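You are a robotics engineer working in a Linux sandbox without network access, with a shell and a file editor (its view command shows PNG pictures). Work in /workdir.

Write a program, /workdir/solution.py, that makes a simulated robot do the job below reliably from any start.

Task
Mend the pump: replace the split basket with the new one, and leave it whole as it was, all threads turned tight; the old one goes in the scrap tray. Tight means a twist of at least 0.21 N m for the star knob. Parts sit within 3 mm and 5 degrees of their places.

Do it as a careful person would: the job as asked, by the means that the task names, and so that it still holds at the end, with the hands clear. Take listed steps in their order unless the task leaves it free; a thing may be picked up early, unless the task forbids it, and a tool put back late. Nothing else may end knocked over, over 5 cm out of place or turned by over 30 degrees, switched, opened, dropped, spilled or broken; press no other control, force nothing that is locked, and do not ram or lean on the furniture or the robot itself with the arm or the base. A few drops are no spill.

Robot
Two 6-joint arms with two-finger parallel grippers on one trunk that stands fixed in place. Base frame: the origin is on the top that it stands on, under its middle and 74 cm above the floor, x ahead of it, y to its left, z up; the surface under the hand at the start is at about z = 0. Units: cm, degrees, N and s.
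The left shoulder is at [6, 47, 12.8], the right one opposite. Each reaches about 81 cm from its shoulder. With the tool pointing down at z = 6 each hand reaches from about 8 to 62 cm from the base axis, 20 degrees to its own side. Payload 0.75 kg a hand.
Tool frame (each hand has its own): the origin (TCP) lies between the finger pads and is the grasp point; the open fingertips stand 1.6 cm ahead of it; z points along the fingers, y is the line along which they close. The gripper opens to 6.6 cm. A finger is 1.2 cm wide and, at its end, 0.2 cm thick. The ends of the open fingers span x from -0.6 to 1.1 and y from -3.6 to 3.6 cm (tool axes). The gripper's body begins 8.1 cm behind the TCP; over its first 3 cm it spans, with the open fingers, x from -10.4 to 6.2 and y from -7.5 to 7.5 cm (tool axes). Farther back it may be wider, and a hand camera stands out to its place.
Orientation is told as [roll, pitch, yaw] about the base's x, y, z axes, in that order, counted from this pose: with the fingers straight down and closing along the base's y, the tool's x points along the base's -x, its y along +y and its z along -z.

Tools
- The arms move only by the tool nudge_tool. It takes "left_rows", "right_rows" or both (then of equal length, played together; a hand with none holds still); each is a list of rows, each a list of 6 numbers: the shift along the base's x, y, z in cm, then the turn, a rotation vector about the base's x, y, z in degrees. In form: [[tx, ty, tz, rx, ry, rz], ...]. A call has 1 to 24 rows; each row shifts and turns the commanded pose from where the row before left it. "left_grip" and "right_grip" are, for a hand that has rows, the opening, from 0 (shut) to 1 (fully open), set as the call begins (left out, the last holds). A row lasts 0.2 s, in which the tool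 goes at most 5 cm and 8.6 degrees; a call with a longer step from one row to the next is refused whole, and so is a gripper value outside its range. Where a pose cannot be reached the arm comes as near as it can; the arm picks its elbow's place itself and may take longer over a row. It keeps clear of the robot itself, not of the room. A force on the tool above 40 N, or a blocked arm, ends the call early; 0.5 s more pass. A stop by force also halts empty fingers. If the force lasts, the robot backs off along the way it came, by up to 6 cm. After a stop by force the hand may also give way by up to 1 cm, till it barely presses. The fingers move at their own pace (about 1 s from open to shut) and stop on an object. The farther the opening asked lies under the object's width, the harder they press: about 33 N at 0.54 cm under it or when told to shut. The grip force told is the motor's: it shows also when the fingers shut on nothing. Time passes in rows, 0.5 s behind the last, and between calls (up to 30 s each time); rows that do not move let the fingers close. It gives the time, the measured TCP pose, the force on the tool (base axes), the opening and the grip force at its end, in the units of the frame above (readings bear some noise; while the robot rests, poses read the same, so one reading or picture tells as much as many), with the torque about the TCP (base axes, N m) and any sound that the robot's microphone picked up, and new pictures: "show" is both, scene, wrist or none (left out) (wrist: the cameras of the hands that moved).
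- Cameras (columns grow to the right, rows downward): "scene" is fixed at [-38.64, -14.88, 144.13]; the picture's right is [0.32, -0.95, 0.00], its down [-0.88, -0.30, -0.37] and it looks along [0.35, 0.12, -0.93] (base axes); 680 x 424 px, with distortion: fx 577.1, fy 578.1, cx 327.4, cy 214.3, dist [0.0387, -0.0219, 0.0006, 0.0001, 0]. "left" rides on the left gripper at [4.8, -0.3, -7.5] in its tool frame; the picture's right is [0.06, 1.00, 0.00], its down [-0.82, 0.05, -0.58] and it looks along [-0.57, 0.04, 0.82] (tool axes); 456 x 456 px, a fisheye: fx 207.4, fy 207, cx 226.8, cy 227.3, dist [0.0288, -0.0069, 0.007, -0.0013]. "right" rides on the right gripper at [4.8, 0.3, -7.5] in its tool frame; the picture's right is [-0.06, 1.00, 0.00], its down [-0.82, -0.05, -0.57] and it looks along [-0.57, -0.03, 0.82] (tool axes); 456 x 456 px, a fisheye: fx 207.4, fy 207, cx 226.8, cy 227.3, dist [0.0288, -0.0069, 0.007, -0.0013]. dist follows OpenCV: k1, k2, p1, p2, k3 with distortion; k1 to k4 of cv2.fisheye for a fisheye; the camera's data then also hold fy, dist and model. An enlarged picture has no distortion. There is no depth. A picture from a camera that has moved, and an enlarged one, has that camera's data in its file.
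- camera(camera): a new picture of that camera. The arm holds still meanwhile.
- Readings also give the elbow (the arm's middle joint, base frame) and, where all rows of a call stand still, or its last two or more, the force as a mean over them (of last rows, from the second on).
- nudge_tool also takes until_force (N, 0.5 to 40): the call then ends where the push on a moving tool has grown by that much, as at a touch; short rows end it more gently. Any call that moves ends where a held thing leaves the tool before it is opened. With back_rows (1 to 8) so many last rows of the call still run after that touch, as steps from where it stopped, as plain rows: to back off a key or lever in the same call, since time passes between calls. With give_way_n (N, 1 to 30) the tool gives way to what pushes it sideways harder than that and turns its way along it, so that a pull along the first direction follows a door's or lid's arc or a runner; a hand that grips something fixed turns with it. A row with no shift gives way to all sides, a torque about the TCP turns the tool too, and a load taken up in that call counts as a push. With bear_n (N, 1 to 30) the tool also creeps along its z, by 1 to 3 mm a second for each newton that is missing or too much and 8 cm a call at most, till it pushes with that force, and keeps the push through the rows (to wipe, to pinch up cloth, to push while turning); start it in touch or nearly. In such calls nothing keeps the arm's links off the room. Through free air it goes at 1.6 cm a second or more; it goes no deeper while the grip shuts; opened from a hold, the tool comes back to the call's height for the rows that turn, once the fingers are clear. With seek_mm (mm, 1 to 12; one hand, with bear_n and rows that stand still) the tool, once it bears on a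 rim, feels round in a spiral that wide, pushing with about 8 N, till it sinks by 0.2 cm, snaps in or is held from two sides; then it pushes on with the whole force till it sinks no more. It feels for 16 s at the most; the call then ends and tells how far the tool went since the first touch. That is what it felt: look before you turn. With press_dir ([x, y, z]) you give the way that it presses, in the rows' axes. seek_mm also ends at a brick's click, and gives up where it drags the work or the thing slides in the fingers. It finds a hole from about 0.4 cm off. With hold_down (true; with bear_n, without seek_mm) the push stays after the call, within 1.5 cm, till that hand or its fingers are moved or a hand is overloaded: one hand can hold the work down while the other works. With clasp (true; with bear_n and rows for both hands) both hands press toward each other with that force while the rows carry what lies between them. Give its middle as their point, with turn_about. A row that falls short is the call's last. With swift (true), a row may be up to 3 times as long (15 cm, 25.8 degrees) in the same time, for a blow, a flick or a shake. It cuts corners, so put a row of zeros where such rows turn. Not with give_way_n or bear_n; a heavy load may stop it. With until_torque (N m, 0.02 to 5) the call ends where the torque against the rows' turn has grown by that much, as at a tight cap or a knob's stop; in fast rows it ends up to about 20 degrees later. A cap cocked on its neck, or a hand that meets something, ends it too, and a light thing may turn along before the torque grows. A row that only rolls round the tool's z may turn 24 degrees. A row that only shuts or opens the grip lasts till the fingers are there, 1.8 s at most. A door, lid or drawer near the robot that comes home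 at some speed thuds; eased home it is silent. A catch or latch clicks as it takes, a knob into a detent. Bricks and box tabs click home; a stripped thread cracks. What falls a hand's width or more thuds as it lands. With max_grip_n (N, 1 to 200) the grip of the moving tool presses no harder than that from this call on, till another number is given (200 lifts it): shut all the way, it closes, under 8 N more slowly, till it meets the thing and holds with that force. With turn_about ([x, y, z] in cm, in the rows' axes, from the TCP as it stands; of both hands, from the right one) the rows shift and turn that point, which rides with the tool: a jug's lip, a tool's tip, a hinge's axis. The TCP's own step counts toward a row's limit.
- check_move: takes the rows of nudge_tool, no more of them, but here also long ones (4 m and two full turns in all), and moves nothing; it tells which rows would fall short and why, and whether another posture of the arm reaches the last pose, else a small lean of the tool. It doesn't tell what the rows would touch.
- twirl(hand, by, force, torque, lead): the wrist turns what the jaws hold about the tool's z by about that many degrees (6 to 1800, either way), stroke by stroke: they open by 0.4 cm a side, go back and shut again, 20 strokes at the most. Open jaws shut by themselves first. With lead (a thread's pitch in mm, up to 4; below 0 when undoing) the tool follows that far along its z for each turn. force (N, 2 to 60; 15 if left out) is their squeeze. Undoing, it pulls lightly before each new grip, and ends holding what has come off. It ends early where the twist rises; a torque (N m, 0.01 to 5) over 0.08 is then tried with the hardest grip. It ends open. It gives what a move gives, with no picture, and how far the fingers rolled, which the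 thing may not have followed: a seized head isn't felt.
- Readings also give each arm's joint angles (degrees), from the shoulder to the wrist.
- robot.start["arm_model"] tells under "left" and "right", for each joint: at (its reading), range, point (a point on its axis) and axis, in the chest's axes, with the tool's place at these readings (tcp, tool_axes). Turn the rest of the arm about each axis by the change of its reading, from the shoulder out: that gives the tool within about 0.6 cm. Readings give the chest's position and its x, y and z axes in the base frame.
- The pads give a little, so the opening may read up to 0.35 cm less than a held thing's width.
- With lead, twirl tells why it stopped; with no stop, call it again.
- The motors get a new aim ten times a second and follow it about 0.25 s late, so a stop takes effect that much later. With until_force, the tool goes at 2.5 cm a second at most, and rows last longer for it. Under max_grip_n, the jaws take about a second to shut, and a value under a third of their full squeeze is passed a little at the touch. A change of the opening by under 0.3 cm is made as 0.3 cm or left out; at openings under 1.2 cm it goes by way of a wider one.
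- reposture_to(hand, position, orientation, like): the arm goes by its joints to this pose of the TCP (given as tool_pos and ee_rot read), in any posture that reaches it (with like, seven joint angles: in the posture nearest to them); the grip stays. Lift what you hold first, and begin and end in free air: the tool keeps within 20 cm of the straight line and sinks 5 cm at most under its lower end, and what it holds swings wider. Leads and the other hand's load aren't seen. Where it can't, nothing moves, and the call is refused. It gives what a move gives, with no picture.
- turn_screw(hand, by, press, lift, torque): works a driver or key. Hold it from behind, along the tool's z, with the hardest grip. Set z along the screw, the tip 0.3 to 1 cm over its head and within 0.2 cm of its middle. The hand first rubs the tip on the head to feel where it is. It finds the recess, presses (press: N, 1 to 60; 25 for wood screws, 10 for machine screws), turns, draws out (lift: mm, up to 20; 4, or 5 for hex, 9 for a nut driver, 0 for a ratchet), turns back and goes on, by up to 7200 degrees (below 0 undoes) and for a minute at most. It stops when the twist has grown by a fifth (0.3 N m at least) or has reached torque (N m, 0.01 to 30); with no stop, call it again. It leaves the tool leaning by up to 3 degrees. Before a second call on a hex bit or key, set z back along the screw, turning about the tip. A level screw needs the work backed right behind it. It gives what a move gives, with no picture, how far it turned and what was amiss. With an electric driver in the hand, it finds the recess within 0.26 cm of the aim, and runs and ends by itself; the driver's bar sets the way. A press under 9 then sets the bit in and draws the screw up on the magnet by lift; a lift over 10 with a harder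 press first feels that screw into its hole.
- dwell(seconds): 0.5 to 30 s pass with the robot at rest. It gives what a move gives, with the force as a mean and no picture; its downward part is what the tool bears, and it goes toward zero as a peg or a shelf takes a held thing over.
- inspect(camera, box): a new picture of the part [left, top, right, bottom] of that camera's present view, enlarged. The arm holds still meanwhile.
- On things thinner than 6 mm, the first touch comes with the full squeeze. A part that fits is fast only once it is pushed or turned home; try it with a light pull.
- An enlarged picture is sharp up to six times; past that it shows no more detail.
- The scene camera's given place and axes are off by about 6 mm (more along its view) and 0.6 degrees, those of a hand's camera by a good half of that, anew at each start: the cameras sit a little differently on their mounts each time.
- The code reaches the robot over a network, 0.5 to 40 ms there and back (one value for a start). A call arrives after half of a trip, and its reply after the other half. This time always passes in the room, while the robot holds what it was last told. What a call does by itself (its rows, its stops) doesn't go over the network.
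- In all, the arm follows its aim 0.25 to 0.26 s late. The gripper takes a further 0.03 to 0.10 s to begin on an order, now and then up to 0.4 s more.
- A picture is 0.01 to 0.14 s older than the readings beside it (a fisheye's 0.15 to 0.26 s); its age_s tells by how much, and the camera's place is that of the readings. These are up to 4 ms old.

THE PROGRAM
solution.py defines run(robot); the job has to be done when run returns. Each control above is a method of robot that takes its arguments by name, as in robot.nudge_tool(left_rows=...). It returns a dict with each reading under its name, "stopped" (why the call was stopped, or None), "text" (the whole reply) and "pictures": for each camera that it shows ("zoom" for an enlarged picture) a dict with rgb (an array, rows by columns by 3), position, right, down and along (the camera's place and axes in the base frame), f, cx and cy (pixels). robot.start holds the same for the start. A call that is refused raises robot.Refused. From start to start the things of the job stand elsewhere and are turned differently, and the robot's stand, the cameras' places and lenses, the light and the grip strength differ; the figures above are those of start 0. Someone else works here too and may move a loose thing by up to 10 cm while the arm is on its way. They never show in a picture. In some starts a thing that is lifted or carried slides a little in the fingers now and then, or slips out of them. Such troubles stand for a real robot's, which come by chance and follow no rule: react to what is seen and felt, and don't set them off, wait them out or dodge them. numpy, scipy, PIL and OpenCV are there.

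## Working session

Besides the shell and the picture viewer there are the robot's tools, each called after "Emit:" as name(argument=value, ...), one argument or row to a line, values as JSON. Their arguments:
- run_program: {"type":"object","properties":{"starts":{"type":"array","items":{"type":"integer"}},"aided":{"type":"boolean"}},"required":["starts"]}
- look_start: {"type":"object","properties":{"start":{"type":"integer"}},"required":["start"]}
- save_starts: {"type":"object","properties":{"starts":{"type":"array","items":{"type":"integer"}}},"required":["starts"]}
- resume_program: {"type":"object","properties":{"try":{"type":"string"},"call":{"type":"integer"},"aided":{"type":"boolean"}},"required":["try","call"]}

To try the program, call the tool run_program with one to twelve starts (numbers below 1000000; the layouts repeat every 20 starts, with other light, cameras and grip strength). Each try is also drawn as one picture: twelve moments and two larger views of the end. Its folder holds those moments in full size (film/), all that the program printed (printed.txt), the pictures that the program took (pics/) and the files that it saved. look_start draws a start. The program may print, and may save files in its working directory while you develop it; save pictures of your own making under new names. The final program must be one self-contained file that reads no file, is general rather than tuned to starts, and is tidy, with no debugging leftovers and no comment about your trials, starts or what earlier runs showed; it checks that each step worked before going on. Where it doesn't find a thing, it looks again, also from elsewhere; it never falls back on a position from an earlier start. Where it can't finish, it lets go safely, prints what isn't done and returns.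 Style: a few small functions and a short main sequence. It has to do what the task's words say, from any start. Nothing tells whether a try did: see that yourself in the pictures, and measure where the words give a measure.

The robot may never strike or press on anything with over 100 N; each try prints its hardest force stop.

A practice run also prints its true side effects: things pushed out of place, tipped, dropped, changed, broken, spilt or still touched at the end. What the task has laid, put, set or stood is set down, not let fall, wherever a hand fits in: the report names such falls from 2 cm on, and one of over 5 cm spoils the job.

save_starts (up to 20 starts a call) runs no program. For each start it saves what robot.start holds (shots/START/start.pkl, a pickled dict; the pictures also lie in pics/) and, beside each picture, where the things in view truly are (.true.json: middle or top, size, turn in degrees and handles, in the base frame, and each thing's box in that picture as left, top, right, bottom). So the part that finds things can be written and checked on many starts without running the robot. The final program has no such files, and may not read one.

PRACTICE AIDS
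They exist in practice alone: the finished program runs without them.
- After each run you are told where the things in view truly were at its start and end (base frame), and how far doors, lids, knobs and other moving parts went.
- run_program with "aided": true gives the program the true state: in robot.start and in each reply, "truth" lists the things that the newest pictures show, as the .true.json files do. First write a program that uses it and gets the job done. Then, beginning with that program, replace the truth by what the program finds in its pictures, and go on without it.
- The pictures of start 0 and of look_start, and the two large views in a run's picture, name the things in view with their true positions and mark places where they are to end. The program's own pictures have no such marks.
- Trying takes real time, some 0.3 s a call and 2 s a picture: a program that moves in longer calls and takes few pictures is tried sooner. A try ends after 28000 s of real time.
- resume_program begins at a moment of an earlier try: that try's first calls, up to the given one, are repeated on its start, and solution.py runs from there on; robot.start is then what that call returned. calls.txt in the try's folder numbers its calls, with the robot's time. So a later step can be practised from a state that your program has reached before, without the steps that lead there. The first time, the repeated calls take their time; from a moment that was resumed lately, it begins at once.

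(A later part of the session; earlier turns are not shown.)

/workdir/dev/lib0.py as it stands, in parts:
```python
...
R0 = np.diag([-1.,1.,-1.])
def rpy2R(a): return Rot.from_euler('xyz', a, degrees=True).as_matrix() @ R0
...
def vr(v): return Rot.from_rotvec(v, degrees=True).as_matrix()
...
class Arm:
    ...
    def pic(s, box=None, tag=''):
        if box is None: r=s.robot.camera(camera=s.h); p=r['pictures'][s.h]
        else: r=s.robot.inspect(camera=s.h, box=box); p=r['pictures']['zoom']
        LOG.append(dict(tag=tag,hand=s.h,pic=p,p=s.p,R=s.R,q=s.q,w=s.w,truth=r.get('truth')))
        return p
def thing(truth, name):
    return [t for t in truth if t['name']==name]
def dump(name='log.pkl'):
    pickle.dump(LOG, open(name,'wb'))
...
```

View /workdir/pics/m.png

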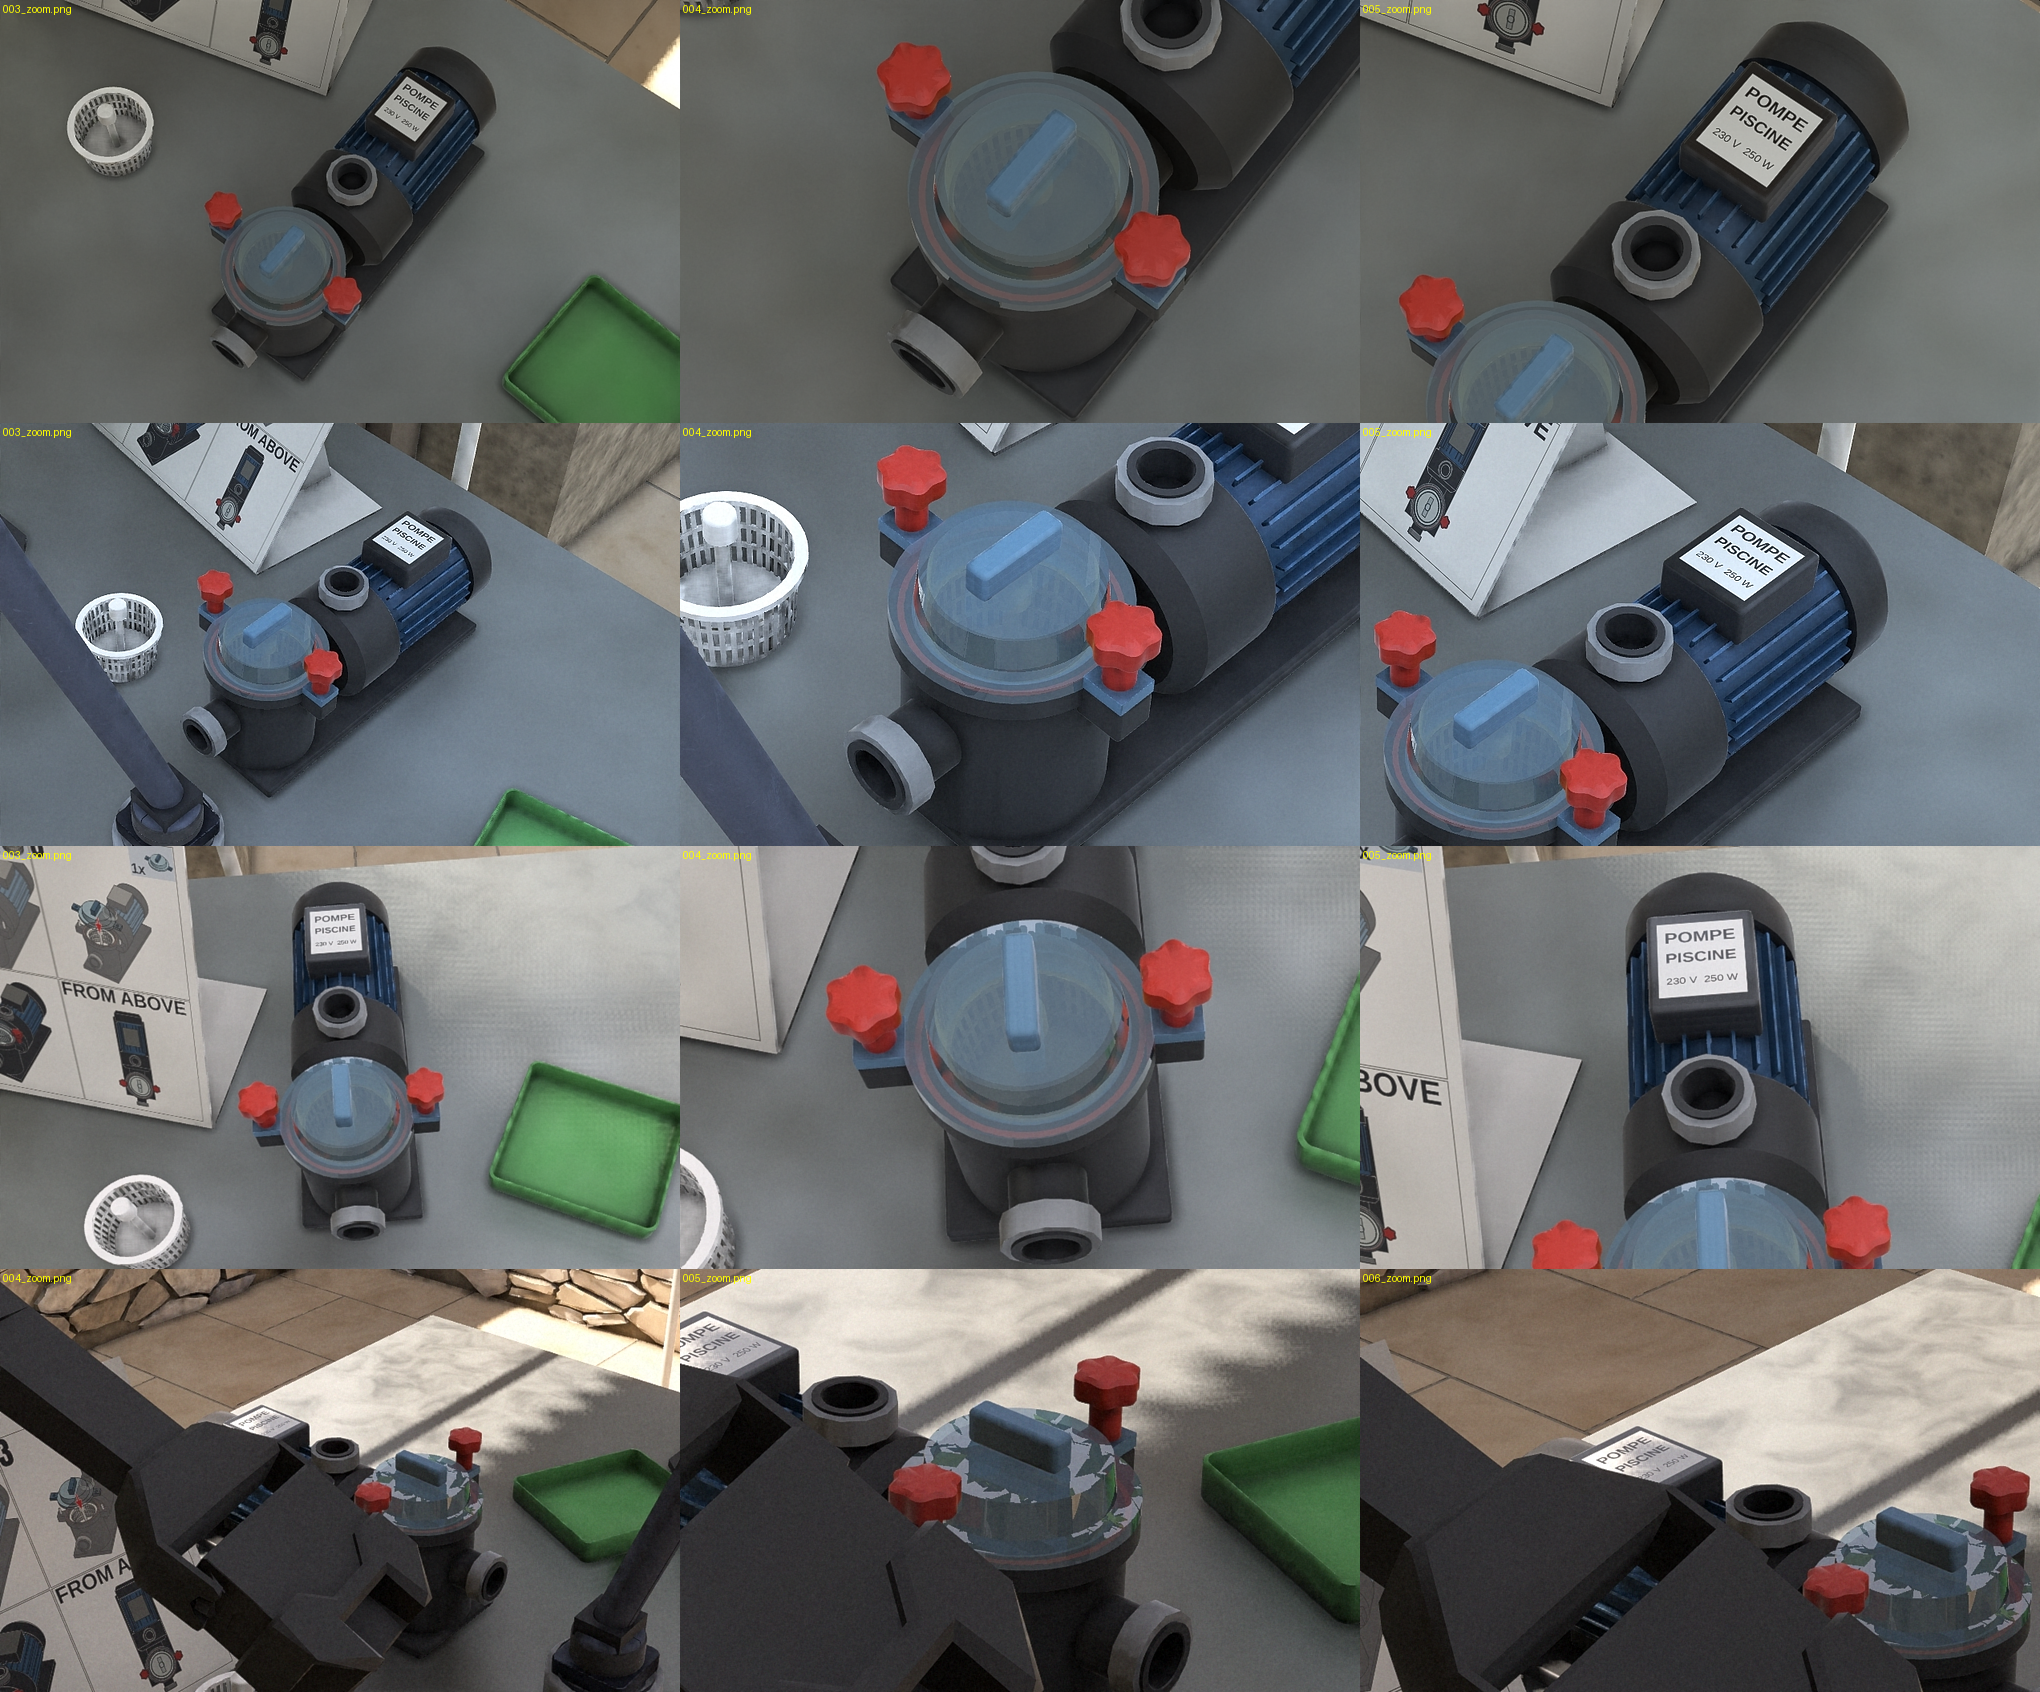

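```bash
cd /workdir/dev; cat > tri.py <<'EOF'
from lib0 import *
from scipy.optimize import least_squares
obs={ (4,1):dict(kL=(913,74),kR=(1153,246),bFL=(892,281),bFR=(1075,412),eRo=(1160,305),hN=(1000,196),hF=(1063,116),inl=(922,368)),
(4,2):dict(lNL=(1696,144),lNR=(1761,187),lFR=(1819,112),lFL=(1755,69),port=(1658,247),bBR=(1888,203),kL=(1431,303)),
(13,1):dict(kL=(912,465),kR=(1124,626),port=(1165,467),inl=(878,771),eRo=(1119,702),hN=(977,577),hF=(1051,516)),
(13,2):dict(lNL=(1679,560),lNR=(1748,600),lFR=(1806,551),lFL=(1739,514),port=(1630,629),kL=(1405,628),kR=(1594,768),bBR=(1860,708)),
(13,0):dict(bFR=(268,791),kL=(215,580),kR=(323,661)),
(14,1):dict(kL=(862,1000),kR=(1178,968),bFL=(947,1235),bFR=(1171,1217),inl=(1050,1250),eRo=(1205,1033),hN=(1023,1035),hF=(1018,935)),
(14,2):dict(lNL=(1659,998),lNR=(1748,992),lFR=(1742,917),lFL=(1657,923),port=(1707,1085)),
(16,1):dict(kL=(925,1478),kR=(1107,1368),port=(849,1392),inl=(1168,1647),hN=(1062,1438),hF=(980,1405))}
rows={4:0,13:1,14:2,16:3}
D={s:pickle.load(open(f'../runs/010_start{s}/log.pkl','rb')) for s in rows}
names=sorted({n for o in obs.values() for n in o}-{'kL','kR'})
def res(x):
    P=dict(zip(names,x[:3*len(names)].reshape(-1,3))); P['kL']=np.array([0,6.8,16.9]); P['kR']=np.array([0,-6.8,16.9])
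    E=x[3*len(names):].reshape(-1,6); out=[(E/[.4,.4,.4,.4,.4,.4]).ravel()]
    for (s,k),o in obs.items():
        p=D[s][k]['pic']; c=np.array(thing(D[s][k]['truth'],'strainer lid')[0]['centre'])*[1,1,0]; e=E[rows[s]]
        A=np.array([p['right'],p['down'],p['along']])@vr(e[3:]).T
        for n,uv in o.items():
            d=A@(P[n]+c-p['position']-e[:3]); out.append(np.array([p['cx']+p['f']*d[0]/d[2],p['cy']+p['f']*d[1]/d[2]])-(np.array(uv)-[680*k,423*rows[s]]))
    return np.concatenate(out)
r=least_squares(res,np.r_[np.tile([5,0,10],len(names)),np.zeros(24)],loss='soft_l1')
for n,p in zip(names,r.x.reshape(-1,3)): print(n,p)
print(r.x[-24:].reshape(4,6),abs(r.fun).max())
EOF
python3 tri.py
```

```text
bBR [26.9  -5.73  0.83]
bFL [-5.09  5.66  1.92]
bFR [-4.91 -5.85  1.47]
eRo [-1.19 -7.92 13.56]
hF [ 2.4   0.02 16.94]
hN [-2.4  -0.06 16.73]
inl [-8.84 -0.09  8.16]
lFL [22.96  2.53 13.8 ]
lFR [22.86 -2.16 14.03]
lNL [17.14  2.29 14.06]
lNR [17.17 -2.32 14.1 ]
port [10.51  0.05 14.64]
[[ 0.18 -0.01 -0.38  0.12  0.36  0.25]
 [-0.28 -0.04  0.08 -0.26 -0.04 -0.33]
 [ 0.03  0.25 -0.2   0.21  0.09  0.35]
 [-0.23  0.25  1.   -0.4  -0.71 -0.29]] 5.861428520709524
```

```bash
cd /workdir/dev; cat > vis.py <<'EOF'
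import cv2, numpy as np
from scipy.spatial import ConvexHull
from scipy.ndimage import map_coordinates
from scipy.spatial.transform import Rotation as Rot
def turn(v): return Rot.from_rotvec(v, degrees=True).as_matrix()
def turn_of(R): return Rot.from_matrix(R).as_rotvec(degrees=True)
def pose(p=(0,0,0), R=np.eye(3)):
    T=np.eye(4); T[:3,:3]=R; T[:3,3]=p; return T
def apply(T,P): return np.asarray(P)@T[:3,:3].T+T[:3,3]
inv=np.linalg.inv
def twist(x): return pose(x[:3],turn(x[3:]))
def gap(A,B):
    D=inv(A)@B; return np.r_[D[:3,3],turn_of(D[:3,:3])]
class View:
    def __init__(s,pic):
        s.pic=pic; s.rgb=cv2.GaussianBlur(pic['rgb'].astype(np.float32)/255,(0,0),0.7)
        u,_,v=np.linalg.svd(np.array([pic['right'],pic['down'],pic['along']]).T)
        s.T=pose(pic['position'],u@v)
        s.f=np.array([pic['f'],pic.get('fy',pic['f'])]); s.c=np.array([pic['cx'],pic['cy']]); s.model=pic.get('model'); s.k=pic.get('dist')
    def project(s,P):
        x,y,z=np.moveaxis(P,-1,0)
        if s.model=='fisheye':
            r=np.hypot(x,y)+1e-9; t=np.arctan2(r,z); g=t*np.polyval([*s.k[::-1],1],t*t)/r
        else:
            g=1/np.maximum(z,1e-3)
            if s.model: r2=np.minimum((x*x+y*y)*g*g,4); g=g*(1+s.k[0]*r2+s.k[1]*r2*r2)
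        return np.stack([x*g,y*g],-1)*s.f+s.c+OFF
    def inside(s,uv):
        h,w=s.rgb.shape[:2]
        ok=(uv[...,0]>2)&(uv[...,0]<w-3)&(uv[...,1]>2)&(uv[...,1]<h-3)
        if s.model=='fisheye': ok&=np.linalg.norm(uv-s.c,axis=-1)<s.f[0]*1.08
        return ok
OFF=0.0
TABLE,DARK,GREY,WHITE,RED,BLUE,BLIND=range(7)
LEVEL={TABLE:1,DARK:0,GREY:1,WHITE:2}
CONTRAST=np.zeros((7,7,3))
for a in range(7):
    for b in range(7):
        if a==b: continue
        if RED in (a,b): CONTRAST[a,b]=np.array([1,-.5,-.5])*(1 if a==RED else -1)
        elif BLUE in (a,b): CONTRAST[a,b]=np.array([-1,0,1])*(1 if a==BLUE else -1)
        elif BLIND not in (a,b): CONTRAST[a,b]=np.sign(LEVEL[a]-LEVEL[b])/3
class Solid:
    def __init__(s,shade,pts,sharp=True):
        s.shade=shade; s.pts=np.array(pts,float); s.sharp=sharp; h=ConvexHull(s.pts)
        s.eq=h.equations; s.planes=np.unique(h.equations.round(6),axis=0)
        f=np.repeat(np.arange(len(s.eq)),3); k=np.tile(np.arange(3),len(s.eq))
        s.faces=np.c_[f,h.neighbors[f,k]]; s.ends=np.c_[h.simplices[f,(k+1)%3],h.simplices[f,(k+2)%3]]
    def outline(s,eye,step):
        front=s.eq[:,:3]@eye+s.eq[:,3]>0
        e=s.ends[front[s.faces[:,0]]&~front[s.faces[:,1]]]
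        n=np.ceil(np.linalg.norm(s.pts[e[:,0]]-s.pts[e[:,1]],axis=1)/step).astype(int)
        t=np.concatenate([(np.arange(m)+.5)/m for m in n]+[[]])
        return np.repeat(e,n,axis=0),t
    def hit(s,eye,D):
        den=D@s.planes[:,:3].T; num=-(s.planes[:,:3]@eye+s.planes[:,3])
        t=num/np.where(abs(den)<1e-12,1e-12,den)
        a=np.where(den<0,t,0).max(1); b=np.where(den>=0,t,np.inf).min(1)
        return np.where(a<b,a,np.inf)
def box(shade,x,y,z,**k): return Solid(shade,[(a,b,c) for a in x for b in y for c in z],**k)
def drum(shade,r,span,at=(0,0),axis='z',n=32,ph=0,**k):
    a=np.arange(n)*2*np.pi/n+np.radians(ph); r=np.broadcast_to(r,len(span))
    P=np.concatenate([np.c_[at[0]+q*np.cos(a),at[1]+q*np.sin(a),np.full(n,h)] for q,h in zip(r,span)])
    return Solid(shade,P if axis=='z' else P[:,[2,0,1]],**k)
def cast(scene,D):
    """scene: list of (solids, T camera<-object). D rays in camera frame."""
    best=np.full(len(D),1e6); shade=np.full(len(D),TABLE); own=np.full(len(D),-1)
    for k,(solids,T) in enumerate(scene):
        eye=inv(T)[:3,3]; d=D@T[:3,:3]
        for so in solids:
            t=so.hit(eye,d); m=t<best; best[m]=t[m]; shade[m]=so.shade; own[m]=k
    return best,shade,own
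def edges(view,solids,T,others,step=0.35):
    eye=inv(T)[:3,3]; X=[];E=[];C=[];I=[]
    for i,so in enumerate(solids):
        if not so.sharp or so.shade==BLIND: continue
        e,t=so.outline(eye,step); a,b=so.pts[e[:,0]],so.pts[e[:,1]]
        X.append(a+(b-a)*t[:,None]); E.append(b-a); C.append(np.tile(so.pts.mean(0),(len(t),1))); I.append(np.c_[np.full(len(t),i),e,t,np.full(len(t),so.shade)])
    X,E,C,I=map(np.concatenate,(X,E,C,I))
    P=apply(T,X); N=np.cross(P,E@T[:3,:3].T); N/=np.linalg.norm(N,axis=1)[:,None]
    N*=np.sign((N*(P-apply(T,C))).sum(1))[:,None]
    px=np.linalg.norm(P,axis=1)[:,None]/view.f[0]
    scene=[(solids,T)]+list(others)
    t,sh,_=cast(scene,np.concatenate([P+N*px*k for k in (-0.05,-2,0.3,2.5)]))
    t=t.reshape(4,-1); sh=sh.reshape(4,-1)
    W=CONTRAST[sh[2],sh[0]]
    uv=view.project(P); n=view.project(P+N*px)-uv; n/=np.linalg.norm(n,axis=1)[:,None]
    ok=(sh[0]==I[:,4])&(t[0]>0.93)&(t[2]>0.99)&(sh[0]==sh[1])&(sh[2]==sh[3])&W.any(1)&view.inside(uv)&(P[:,2]>0.5)
    return X[ok],uv[ok],n[ok],W[ok],I[ok]
def profile(view,uv,n,W,reach):
    s=np.arange(-reach-1,reach+1.01,0.5); Q=uv[:,None]+n[:,None]*s[:,None]
    c=cv2.remap(view.rgb,Q[...,0].astype(np.float32),Q[...,1].astype(np.float32),cv2.INTER_LINEAR,borderMode=cv2.BORDER_REPLICATE)
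    v=(c*W[:,None]).sum(2); return s[1:-1],v[:,2:]-v[:,:-2]
def search(view,uv,n,W,reach):
    s,g=profile(view,uv,n,W,reach)
    pk=(g[:,1:-1]>=g[:,:-2])&(g[:,1:-1]>g[:,2:])
    sc=np.where(pk,np.sqrt(np.maximum(g[:,1:-1],0))*np.exp(-0.5*(s[1:-1]/reach)**2),0)
    k=sc.argmax(1)+1; r=np.arange(len(k)); a,b,c=g[r,k-1],g[r,k],g[r,k+1]
    return s[k]+0.25*(a-c)/np.minimum(a-2*b+c,-1e-9), np.where(sc.max(1)>0,b,0)
def fit(view,solids,T,others=(),sigma=(1,1,1,4,4,4),reaches=(8,5,3,2),step=0.35,prior=None,full=False):
    sigma=np.array(sigma,float); T0=T if prior is None else prior
    for reach in reaches:
        X,uv,n,W,I=edges(view,solids,T,others,step)
        if len(X)<8: return T,0,0
        d,g=search(view,uv,n,W,reach); tgt=uv+n*d[:,None]; w0=np.clip((g-0.008)/0.03,0,1)
        for it in range(6):
            f=lambda T:((view.project(apply(T,X))-tgt)*n).sum(1)
            r=f(T); J=np.array([(f(T@twist(e))-r)/1e-3 for e in np.eye(6)*1e-3]).T
            c=max(0.7,reach*0.6**(it+1)); w=w0/(1+(r/c)**2)**2
            H=J.T@(J*w[:,None])+np.diag(4/sigma**2)
            T=T@twist(-np.linalg.solve(H,J.T@(w*r)+4*gap(T0,T)/sigma**2))
    good=(w0>0.3)&(abs(r)<1)
    if full: return T,good.mean(),dict(X=X,n=n,tgt=tgt,w=w,I=I,r=r,good=good,uv=view.project(apply(T,X)),cov=inv(H))
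    return T,good.mean(),good.sum()
def draw(view,info,scale=2,im=None):
    if im is None: im=cv2.resize(view.pic['rgb'],None,fx=scale,fy=scale,interpolation=cv2.INTER_CUBIC)
    for u,g in zip(info['uv'],info['good']):
        cv2.circle(im,tuple(np.round(((u+.5)*scale-.5)*16).astype(int)),16,(0,255,0) if g else (255,0,255),-1,cv2.LINE_AA,4)
    return im
EOF
cat > model0.py <<'EOF'
from vis import *
PAR=dict(bx0=-5.2,bx1=26.8,by=5.8,bz=1.0,potr=5.0,flr=5.7,flz0=11.4,top=12.6,ex=1.2,ez0=10.8,inz=8.0,inr=1.8,nutr=2.4,inx0=-8.5,inx1=-7.0,
 volr=5.8,volx0=7.5,volx1=13.5,axz=6.6,motr=5.0,cowr=5.3,cowx=25.0,tx0=16.5,tx1=23.5,ty=3.0,lz=14.0,lx0=17.15,lx1=22.9,ly=2.3,ox=10.5,oz0=12.9,oz1=14.3,
 domer=4.4,domez=15.4,hx=2.5,hy=0.6,lex=1.2,kz=15.6,kcore=1.42,klobe=0.55,kst=0.8,ktop=16.9,ktip=1.7,htop=17.0)
def pump(p):
    g=type('o',(),p)
    return [box(DARK,(g.bx0,g.bx1),(-g.by,g.by),(0,g.bz)),drum(DARK,g.potr,(1,12)),drum(DARK,g.flr,(g.flz0,g.top)),box(DARK,(-g.ex,g.ex),(-8,8),(g.ez0,g.top)),
      drum(DARK,g.inr,(-8.8,-4),(0,g.inz),'x'),drum(GREY,g.nutr,(g.inx0,g.inx1),(0,g.inz),'x',12),
      drum(DARK,g.volr,(g.volx0,g.volx1),(0,g.axz),'x'),drum(DARK,g.motr,(4,25),(0,g.axz),'x',sharp=False),drum(DARK,g.cowr,(g.cowx,29.6),(0,g.axz),'x'),
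      box(DARK,(g.tx0,g.tx1),(-g.ty,g.ty),(10,g.lz-0.01),sharp=False),box(WHITE,(g.lx0,g.lx1),(-g.ly,g.ly),(g.lz-0.01,g.lz)),
      drum(DARK,g.inr,(11,14.6),(g.ox,0)),drum(GREY,g.nutr,(g.oz0,g.oz1),(g.ox,0),n=12)]
def lid(p):
    g=type('o',(),p)
    return [drum(BLIND,5.7,(g.top,13.3)),drum(BLIND,g.domer,(13.3,g.domez)),box(BLUE,(-g.hx,g.hx),(-g.hy,g.hy),(g.domez,g.htop))]+[box(BLUE,(-g.lex,g.lex),(s*5.6,s*8),(g.top,13.3)) for s in (1,-1)]
def knob(p,at=(0,0),ph=0):
    g=type('o',(),p); at=np.array(at)
    return [drum(RED,g.kst,(13.3,g.kz),at,n=16),drum(RED,g.kcore,(g.kz,g.ktop),at,n=12)]+[drum(RED,g.klobe,(g.kz,g.ktop),at+(g.ktip-g.klobe)*np.array([np.cos(a),np.sin(a)]),n=10,ph=np.degrees(a)) for a in np.radians(np.arange(6)*60+ph)]
def whole(p): return pump(p)+lid(p)+knob(p,(0,6.8))+knob(p,(0,-6.8))
def fingers(w,shade=BLIND,m=0.15):
    out=[]
    for s in (1,-1):
        out.append(Solid(shade,[(x,s*(w/2+y),z) for x0,x1,y1,z in ((-0.6,0.6,0.3,1.6+m),(-1.2,1.6,3.6,-4),(-1.2,1.6,3.6,-8)) for x in (x0-m,x1+m) for y in (-m,y1+m)]))
    return out
EOF
cat > t1.py <<'EOF'
from model0 import *
import pickle, time
from PIL import Image
from lib0 import thing
np.set_printoptions(precision=2,suppress=True)
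S=whole(PAR); ims=[]
for s,k in ((4,0),(13,0),(14,0),(4,1),(13,1),(14,1)):
    e=pickle.load(open(f'../runs/010_start{s}/log.pkl','rb'))[k]
    v=View(e['pic']); c=np.array(thing(e['truth'],'strainer lid')[0]['centre'])*[1,1,0]
    T0=inv(v.T)@pose(c); t=time.time()
    T,q,info=fit(v,S,T0,sigma=(1,1,1,.5,.5,.5),reaches=(30,20,10,5,3),full=True)
    print(s,k,gap(T0,T),q,len(info['X']),time.time()-t)
    ims.append(draw(v,info,1))
Image.fromarray(np.vstack([np.hstack(ims[:3]),np.hstack(ims[3:])])).save('../pics/m.png')
EOF
python3 t1.py
```

```text
4 0 [ 0.55 -0.2   0.18 -0.25  0.54 -0.12] 0.6302003081664098 649 0.3407118320465088
13 0 [-0.03  0.76  0.17  0.25 -0.18  0.31] 0.5723905723905723 594 0.2821524143218994
14 0 [ 0.5  -0.76 -0.08 -0.8  -0.11 -0.1 ] 0.5950155763239875 642 0.2518594264984131
4 1 [ 0.63 -0.25  0.45 -0.13 -0.05 -0.43] 0.5931372549019608 408 0.4315531253814697
13 1 [ 0.19  0.88 -0.1   0.11 -0.28  0.37] 0.5967365967365967 429 0.5897672176361084
14 1 [ 0.56 -0.74 -0.25 -0.75 -0.14 -0.09] 0.5606796116504854 412 0.4796257019042969
```

View /workdir/pics/m.png

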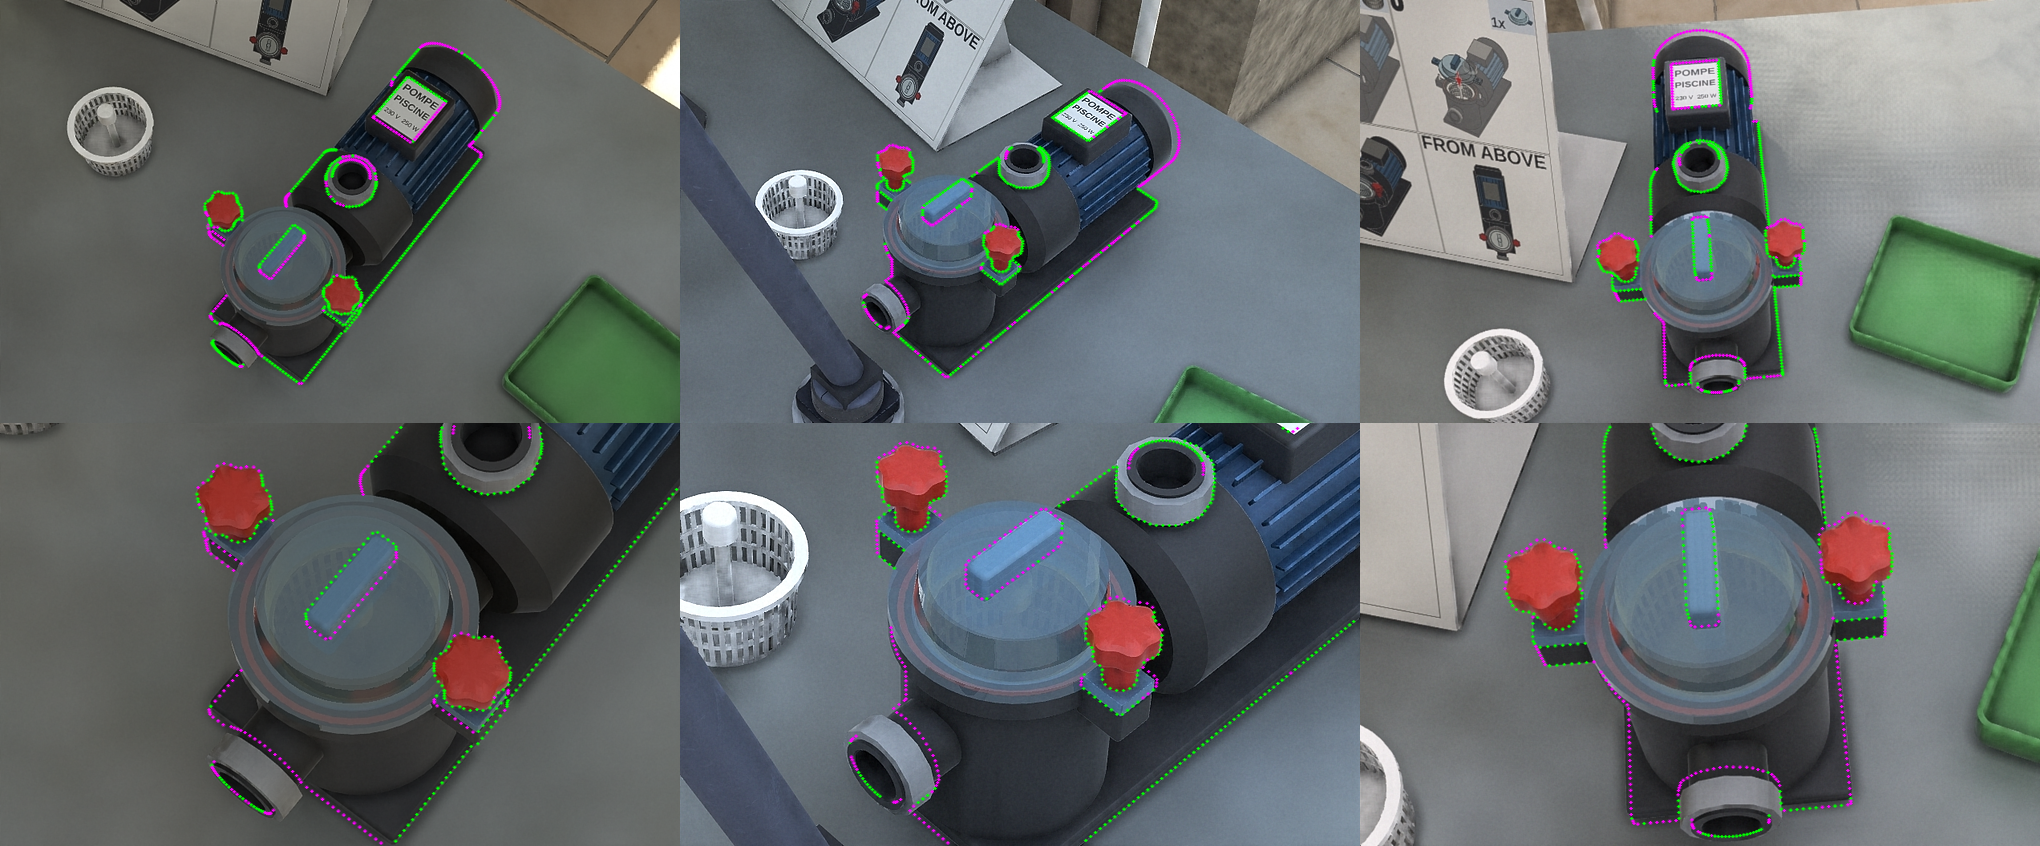

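```bash
cd /workdir/dev; cat > t2.py <<'EOF'
from model0 import *
import pickle, time, json, glob
from PIL import Image
from lib0 import thing, R0
np.set_printoptions(precision=2,suppress=True)
MOUNT={h:None for h in ('left','right')}
def mount(h):
    st=pickle.load(open('../shots/0/start.pkl','rb')); from lib0 import rpy2R
    return inv(pose(st[h+'_tool_pos'],rpy2R(st[h+'_ee_rot'])))@View(st['pictures'][h]).T
def loadpic(f):
    p=json.load(open(f[:-4]+'.json')); p['rgb']=np.array(Image.open(f).convert('RGB')); return p
if __name__=='__main__':
  S=whole(PAR); ims=[]
  for run,c in (('006_start11',[21,-1,0]),('009_start14',[21,4,0])):
    prev={}
    for f in sorted(glob.glob(f'../runs/{run}/pics/*_left.png')+glob.glob(f'../runs/{run}/pics/*_right.png')):
        if '/000_' in f: continue
        h='left' if 'left' in f else 'right'; M=mount(h)
        v=View(loadpic(f)); T0=inv(v.T)@pose(c); t=time.time()
        T,q,info=fit(v,S,T0,[(fingers(6.6),inv(M))],sigma=(2,2,2,5,5,5),reaches=(20,20,14,10,6,3,2),full=True)
        tool=pose(c)@inv(T)@inv(M); read=v.T@inv(M)
        print(f[-13:],read[:3,3],'dp',tool[:3,3]-read[:3,3],'dR',turn_of(tool[:3,:3]@read[:3,:3].T),'%.2f'%q,len(info['X']))
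        ims.append(draw(v,info,1))
  ims=ims[:8]+ims[8:12]
  Image.fromarray(np.vstack([np.hstack(ims[i:i+4]) for i in (0,4,8)])).save('../pics/m.png')
EOF
python3 t2.py
```

```text
/005_left.png [21.    5.62 27.63] dp [-0.34  1.13  0.03] dR [0.55 2.5  2.37] 0.72 436
/010_left.png [20.93  5.66 21.93] dp [-0.28  1.04  0.01] dR [0.6  3.29 2.83] 0.71 406
/014_left.png [20.99  5.68 22.26] dp [0.18 1.26 0.06] dR [0.53 3.43 3.15] 0.69 320
/019_left.png [21.03  5.68 22.01] dp [ 0.03  1.06 -0.01] dR [0.31 2.1  2.93] 0.61 354
/024_left.png [21.14  5.58 21.91] dp [-0.31  0.71 -0.17] dR [0.65 3.69 2.89] 0.75 204
/028_left.png [20.95  5.62 22.1 ] dp [-0.14  0.68 -0.01] dR [1.   3.49 2.92] 0.61 236
/033_left.png [21.   -1.13 23.78] dp [-0.29  0.94 -0.32] dR [0.35 1.6  2.3 ] 0.62 449
/037_left.png [16.88 -0.98 23.95] dp [-0.36  0.98 -0.25] dR [1.68 1.49 2.24] 0.69 457
/142_left.png [21.06 10.9  24.05] dp [ 0.17 -0.57 -0.04] dR [-0.03 -4.05 -2.13] 0.68 433
/151_left.png [20.88 10.9  19.83] dp [ 0.29 -0.6  -0.04] dR [ 0.13 -4.31 -2.63] 0.69 406
/159_left.png [20.89  3.96 27.21] dp [ 0.02 -0.82 -0.02] dR [ 0.91 -4.52 -1.44] 0.70 482
/165_left.png [28.98  5.99 21.93] dp [-0.12 -0.54 -0.3 ] dR [ 0.39 -6.01 -1.56] 0.64 410
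/174_left.png [24.93 16.04 22.  ] dp [ 0.45 -0.49 -0.06] dR [ 0.4  -4.09 -3.22] 0.69 264
/183_left.png [30.84 18.07 19.93] dp [ 0.59 -0.5  -0.32] dR [ 1.41 -3.47 -3.36] 0.74 213
/193_left.png [30.96  8.13 24.03] dp [-0.26 -0.56  0.01] dR [ 1.04 -5.69 -1.51] 0.63 449
/202_left.png [20.67 10.81 24.16] dp [ 0.36 -0.51 -0.11] dR [ 0.2  -3.86 -2.33] 0.75 354
/209_left.png [18.89 18.02 16.01] dp [ 0.31 -0.03 -0.69] dR [ 0.86 -3.81 -3.2 ] 0.63 265
/216_left.png [26.88 20.03 13.98] dp [ 0.05 -0.   -1.  ] dR [ 1.39 -3.83 -2.88] 0.71 319
/225_left.png [20.87 10.69 23.97] dp [ 0.29 -0.53  0.03] dR [ 0.26 -4.22 -2.3 ] 0.74 433
235_right.png [20.92 -2.92 24.17] dp [ 0.2  -0.    0.01] dR [-0.46 -2.06  0.79] 0.69 423
```

View /workdir/pics/m.png

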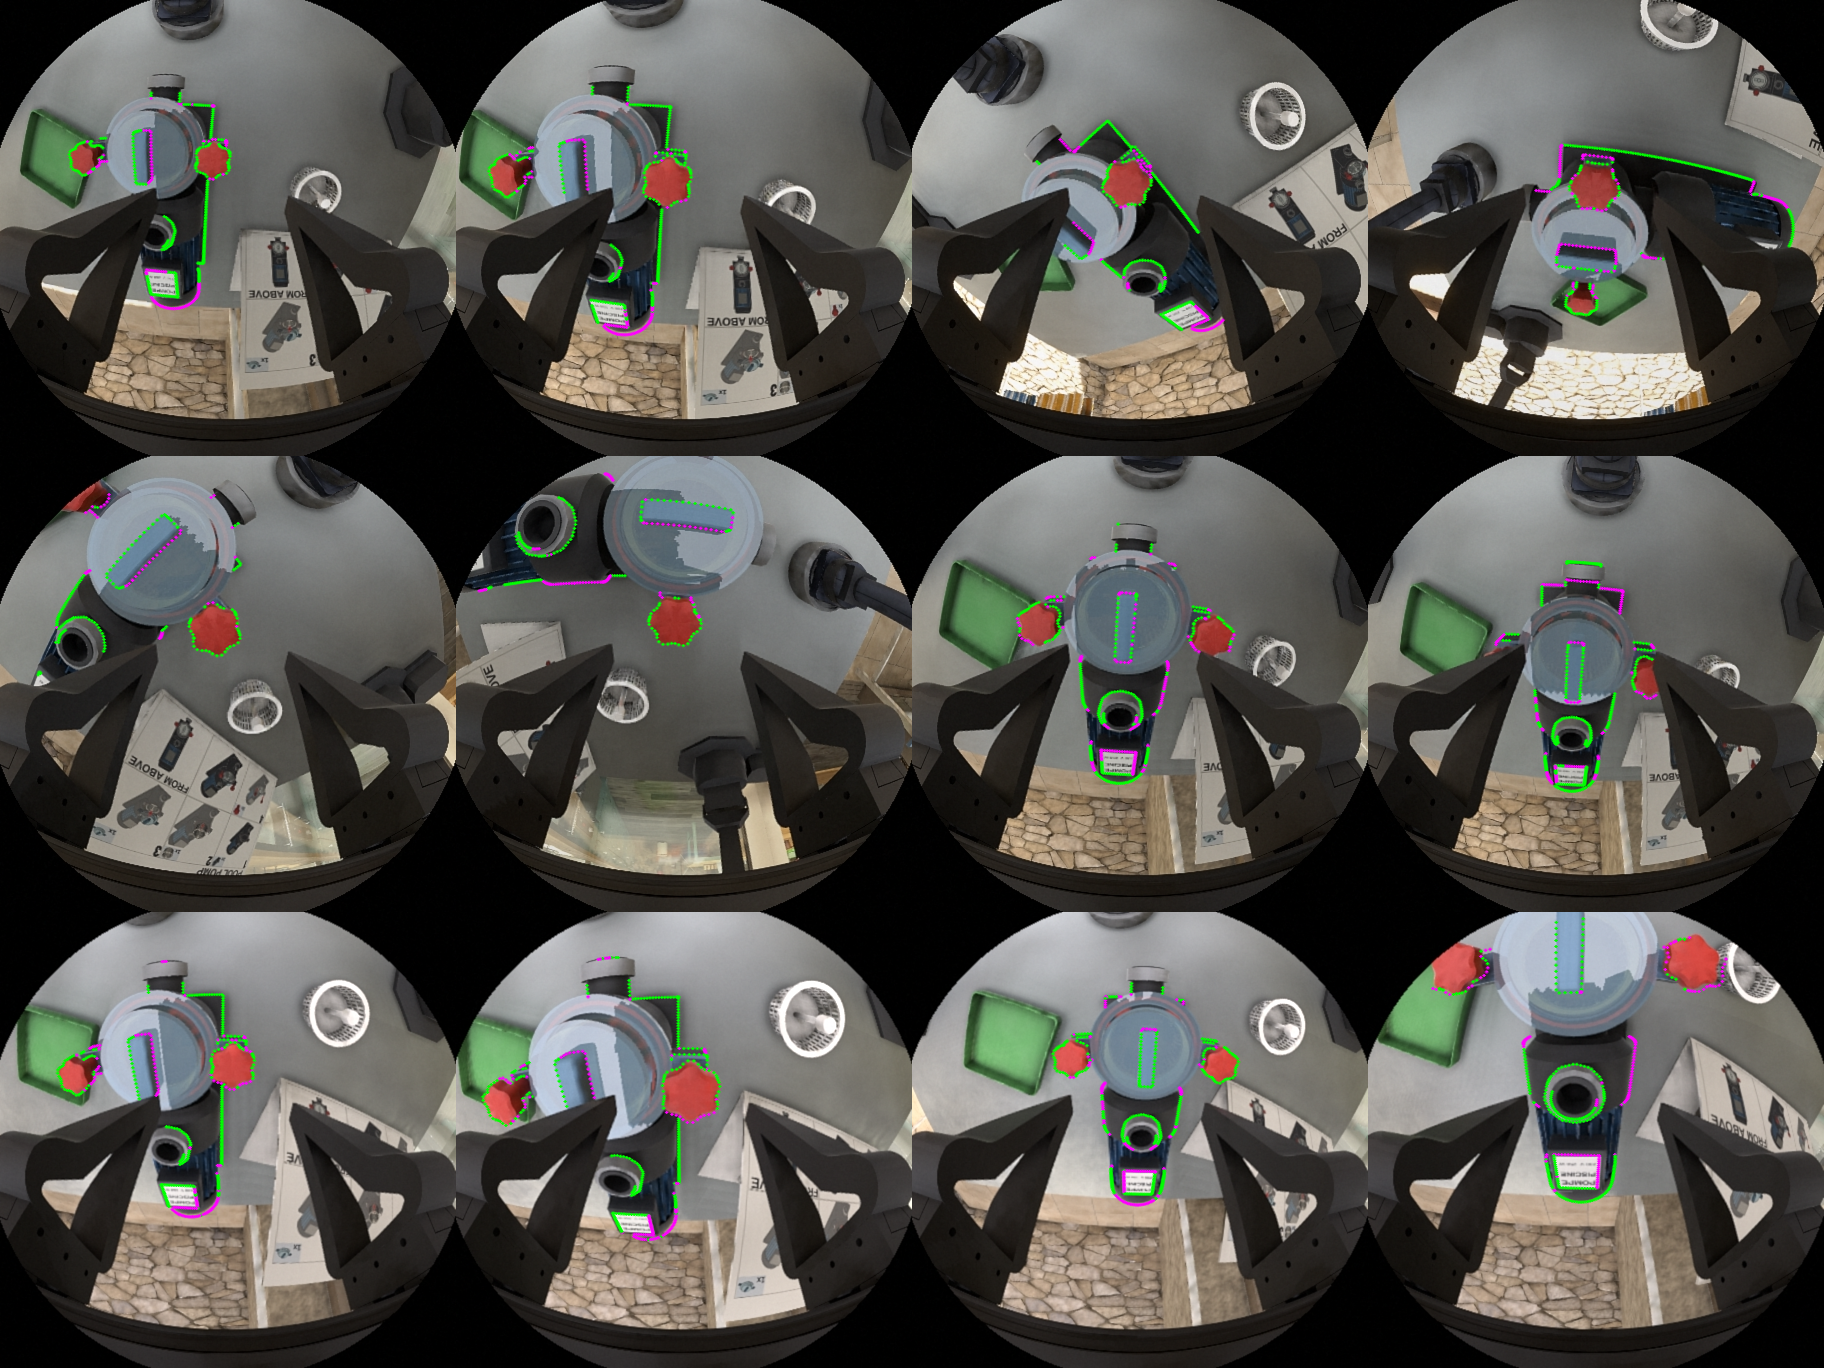

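```bash
cd /workdir/dev; python3 - <<'EOF'
s=open('model0.py').read()
s=s.replace("ktip=1.7,htop=17.0)","ktip=1.7,htop=17.0,volc=0.8,volxc=6.5,cowx1=28.4,cowc=1.2,hc=0.15,kc=0.15,ey=8.0,ley=8.0,letop=13.3,cowx2=29.6,outr=1.8,otop=14.6,inx=-8.8)")
s=s.replace("drum(DARK,g.volr,(g.volx0,g.volx1),(0,g.axz),'x')","drum(DARK,(g.volr-g.volc,g.volr,g.volr),(g.volxc,g.volx0+.5,g.volx1),(0,g.axz),'x')")
s=s.replace("drum(DARK,g.cowr,(g.cowx,29.6),(0,g.axz),'x')","drum(DARK,(g.cowr,g.cowr,g.cowr-g.cowc),(g.cowx,g.cowx1,g.cowx2),(0,g.axz),'x')")
s=s.replace("(-8,8),(g.ez0","(-g.ey,g.ey),(g.ez0").replace("(s*5.6,s*8),(g.top,13.3)","(s*5.6,s*g.ley),(g.top,g.letop)")
s=s.replace("drum(DARK,g.inr,(11,14.6)","drum(DARK,g.outr,(11,g.otop)").replace("(-8.8,-4)","(g.inx,-4)")
s=s.replace("box(BLUE,(-g.hx,g.hx),(-g.hy,g.hy),(g.domez,g.htop))","Solid(BLUE,[(a*(g.hx-g.hc*(k!=0)),b*(g.hy-g.hc*(k!=1)),z) for a in (1,-1) for b in (1,-1) for k in (0,1,2) for z in (g.domez,g.htop-g.hc*(k!=2))])")
s=s.replace("drum(RED,g.kcore,(g.kz,g.ktop),at,n=12)","drum(RED,(g.kcore,g.kcore,g.kcore-g.kc),(g.kz,g.ktop-g.kc,g.ktop),at,n=12)").replace("drum(RED,g.klobe,(g.kz,g.ktop),","drum(RED,(g.klobe,g.klobe,g.klobe-g.kc),(g.kz,g.ktop-g.kc,g.ktop),")
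open('model0.py','w').write(s)
EOF
cat > ba.py <<'EOF'
from t2 import *
def bundle(items,PAR,build,fixed=(),rounds=4,reaches=(4,3),sig=0.3):
    """items: dict(v,T,others,kind); build(par,item)->solids"""
    PAR=dict(PAR); P0=dict(PAR); names=[n for n in PAR if n not in fixed]
    for rd in range(rounds):
        H=np.zeros((len(names),)*2); b=np.zeros(len(names)); qs=[]; cache={}
        for it in items:
            key=it.get('kind')
            if key not in cache:
                cache[key]=(build(PAR,it),[[so.pts for so in build({**PAR,n:PAR[n]+1e-3},it)] for n in names])
            S,dS=cache[key]; v=it['v']
            T,q,info=fit(v,S,it['T'],it['others'],sigma=it.get('sigma',(2,2,2,5,5,5)),reaches=reaches,full=True,step=0.25); 
            if q==0: continue
            it['T']=T; qs.append(q); it['q']=q; it['info']=info
            I=info['I']; si,a,c=I[:,:3].T.astype(int); t=I[:,3:4]; n=info['n']
            st=np.cumsum([0]+[len(so.pts) for so in S])
            def pts(Ps): V=np.concatenate(Ps); return V[st[si]+a]*(1-t)+V[st[si]+c]*t
            f=lambda T,X:((v.project(apply(T,X))-info['tgt'])*n).sum(1)
            X=pts([so.pts for so in S]); r=f(T,X)
            Jp=np.array([(f(T@twist(e),X)-r)/1e-3 for e in np.eye(6)*1e-3]).T
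            Jm=np.array([(f(T,pts(d))-r)/1e-3 for d in dS]).T
            cc=2.5 if rd<rounds-2 else 1.2
            d,g=search(v,info['uv'],n,CONTRAST[0,0][None].repeat(len(n),0),2) if 0 else (0,0)
            w=info['w']*(1+(info['r']/0.7)**2)**2; w=np.minimum(w,1)/(1+(r/cc)**2)**2
            A=Jp.T@(Jp*w[:,None])+np.diag(4/np.array(it.get('sigma',(2,2,2,5,5,5)))**2); B=Jp.T@(Jm*w[:,None])
            H+=Jm.T@(Jm*w[:,None])-B.T@np.linalg.solve(A,B); b+=Jm.T@(w*r)-B.T@np.linalg.solve(A,Jp.T@(w*r))
        x=np.array([PAR[n]-P0[n] for n in names]); H+=np.eye(len(names))*4/sig**2
        dx=-np.linalg.solve(H,b+x*4/sig**2)
        for n,d in zip(names,dx): PAR[n]=round(float(PAR[n]+d),3)
        print('round',rd,'q %.3f'%np.mean(qs),'max step %.2f'%abs(dx).max(),flush=True)
    sd=np.sqrt(np.diag(inv(H)))
    print(' '.join('%s=%.2f(%.0f)'%(n,PAR[n],s*1000) for n,s in zip(names,sd)))
    return PAR
if __name__=='__main__':
    items=[]; S=whole(PAR)
    for s in (4,13,14):
        for e in pickle.load(open(f'../runs/010_start{s}/log.pkl','rb')):
            v=View(e['pic']); c=np.array(thing(e['truth'],'strainer lid')[0]['centre'])*[1,1,0]
            T=fit(v,S,inv(v.T)@pose(c),sigma=(1,1,1,.5,.5,.5),reaches=(30,20,10,5))[0]
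            items.append(dict(v=v,T=T,others=[],c=c,sigma=(1,1,1,.5,.5,.5)))
    for run,c in (('006_start11',[21,-1,0]),('009_start14',[21,4,0])):
        for f in sorted(glob.glob(f'../runs/{run}/pics/*.png')):
            if '/000_' in f: continue
            if 'zoom' not in f: h='left' if 'left' in f else 'right'
            M=mount(h); v=View(loadpic(f)); o=[(fingers(6.6),inv(M))]
            if 'zoom' not in f: T=fit(v,S,inv(v.T)@pose(c),o,sigma=(2,2,2,5,5,5),reaches=(20,20,14,10,6,3))[0]
            items.append(dict(v=v,T=T,others=o,c=c,h=h,f=f,run=run))
    P=bundle(items,PAR,lambda p,it:whole(p),fixed=('ktop','motr','tx0','tx1','ty','domer'),rounds=7,reaches=(6,4))
    pickle.dump((P,items),open('ba1.pkl','wb'))
EOF
time python3 ba.py
```

```text
round 0 q 0.730 max step 0.34
round 1 q 0.847 max step 0.26
round 2 q 0.875 max step 0.26
round 3 q 0.885 max step 0.35
round 4 q 0.898 max step 0.30
round 5 q 0.909 max step 0.09
round 6 q 0.913 max step 0.15
bx0=-4.91(11) bx1=26.91(34) by=5.94(5) bz=1.11(28) potr=5.19(10) flr=5.80(11) flz0=11.17(59) top=12.47(14) ex=1.04(10) ez0=10.51(25) inz=7.45(14) inr=1.88(5) nutr=2.41(3) inx0=-8.53(127) inx1=-7.20(8) volr=5.66(5) volx0=7.72(18) volx1=13.42(16) axz=6.79(19) cowr=5.29(5) cowx=23.52(43) lz=13.96(16) lx0=17.38(12) lx1=23.04(32) ly=2.42(3) ox=10.53(7) oz0=12.95(13) oz1=14.38(16) domez=16.70(16) hx=2.56(6) hy=0.65(3) lex=1.09(5) kz=15.62(12) kcore=1.45(4) klobe=0.59(6) kst=0.81(4) ktip=1.67(2) htop=16.99(14) volc=1.23(99) volxc=6.92(114) cowx1=28.66(23) cowc=0.94(40) hc=0.20(10) kc=0.20(11) ey=7.94(8) ley=7.99(6) letop=13.26(20) cowx2=29.73(38) outr=1.91(4) otop=14.55(15) inx=-8.81(7)
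real	1m39.609s
user	2m27.149s
sys	0m8.830s
```

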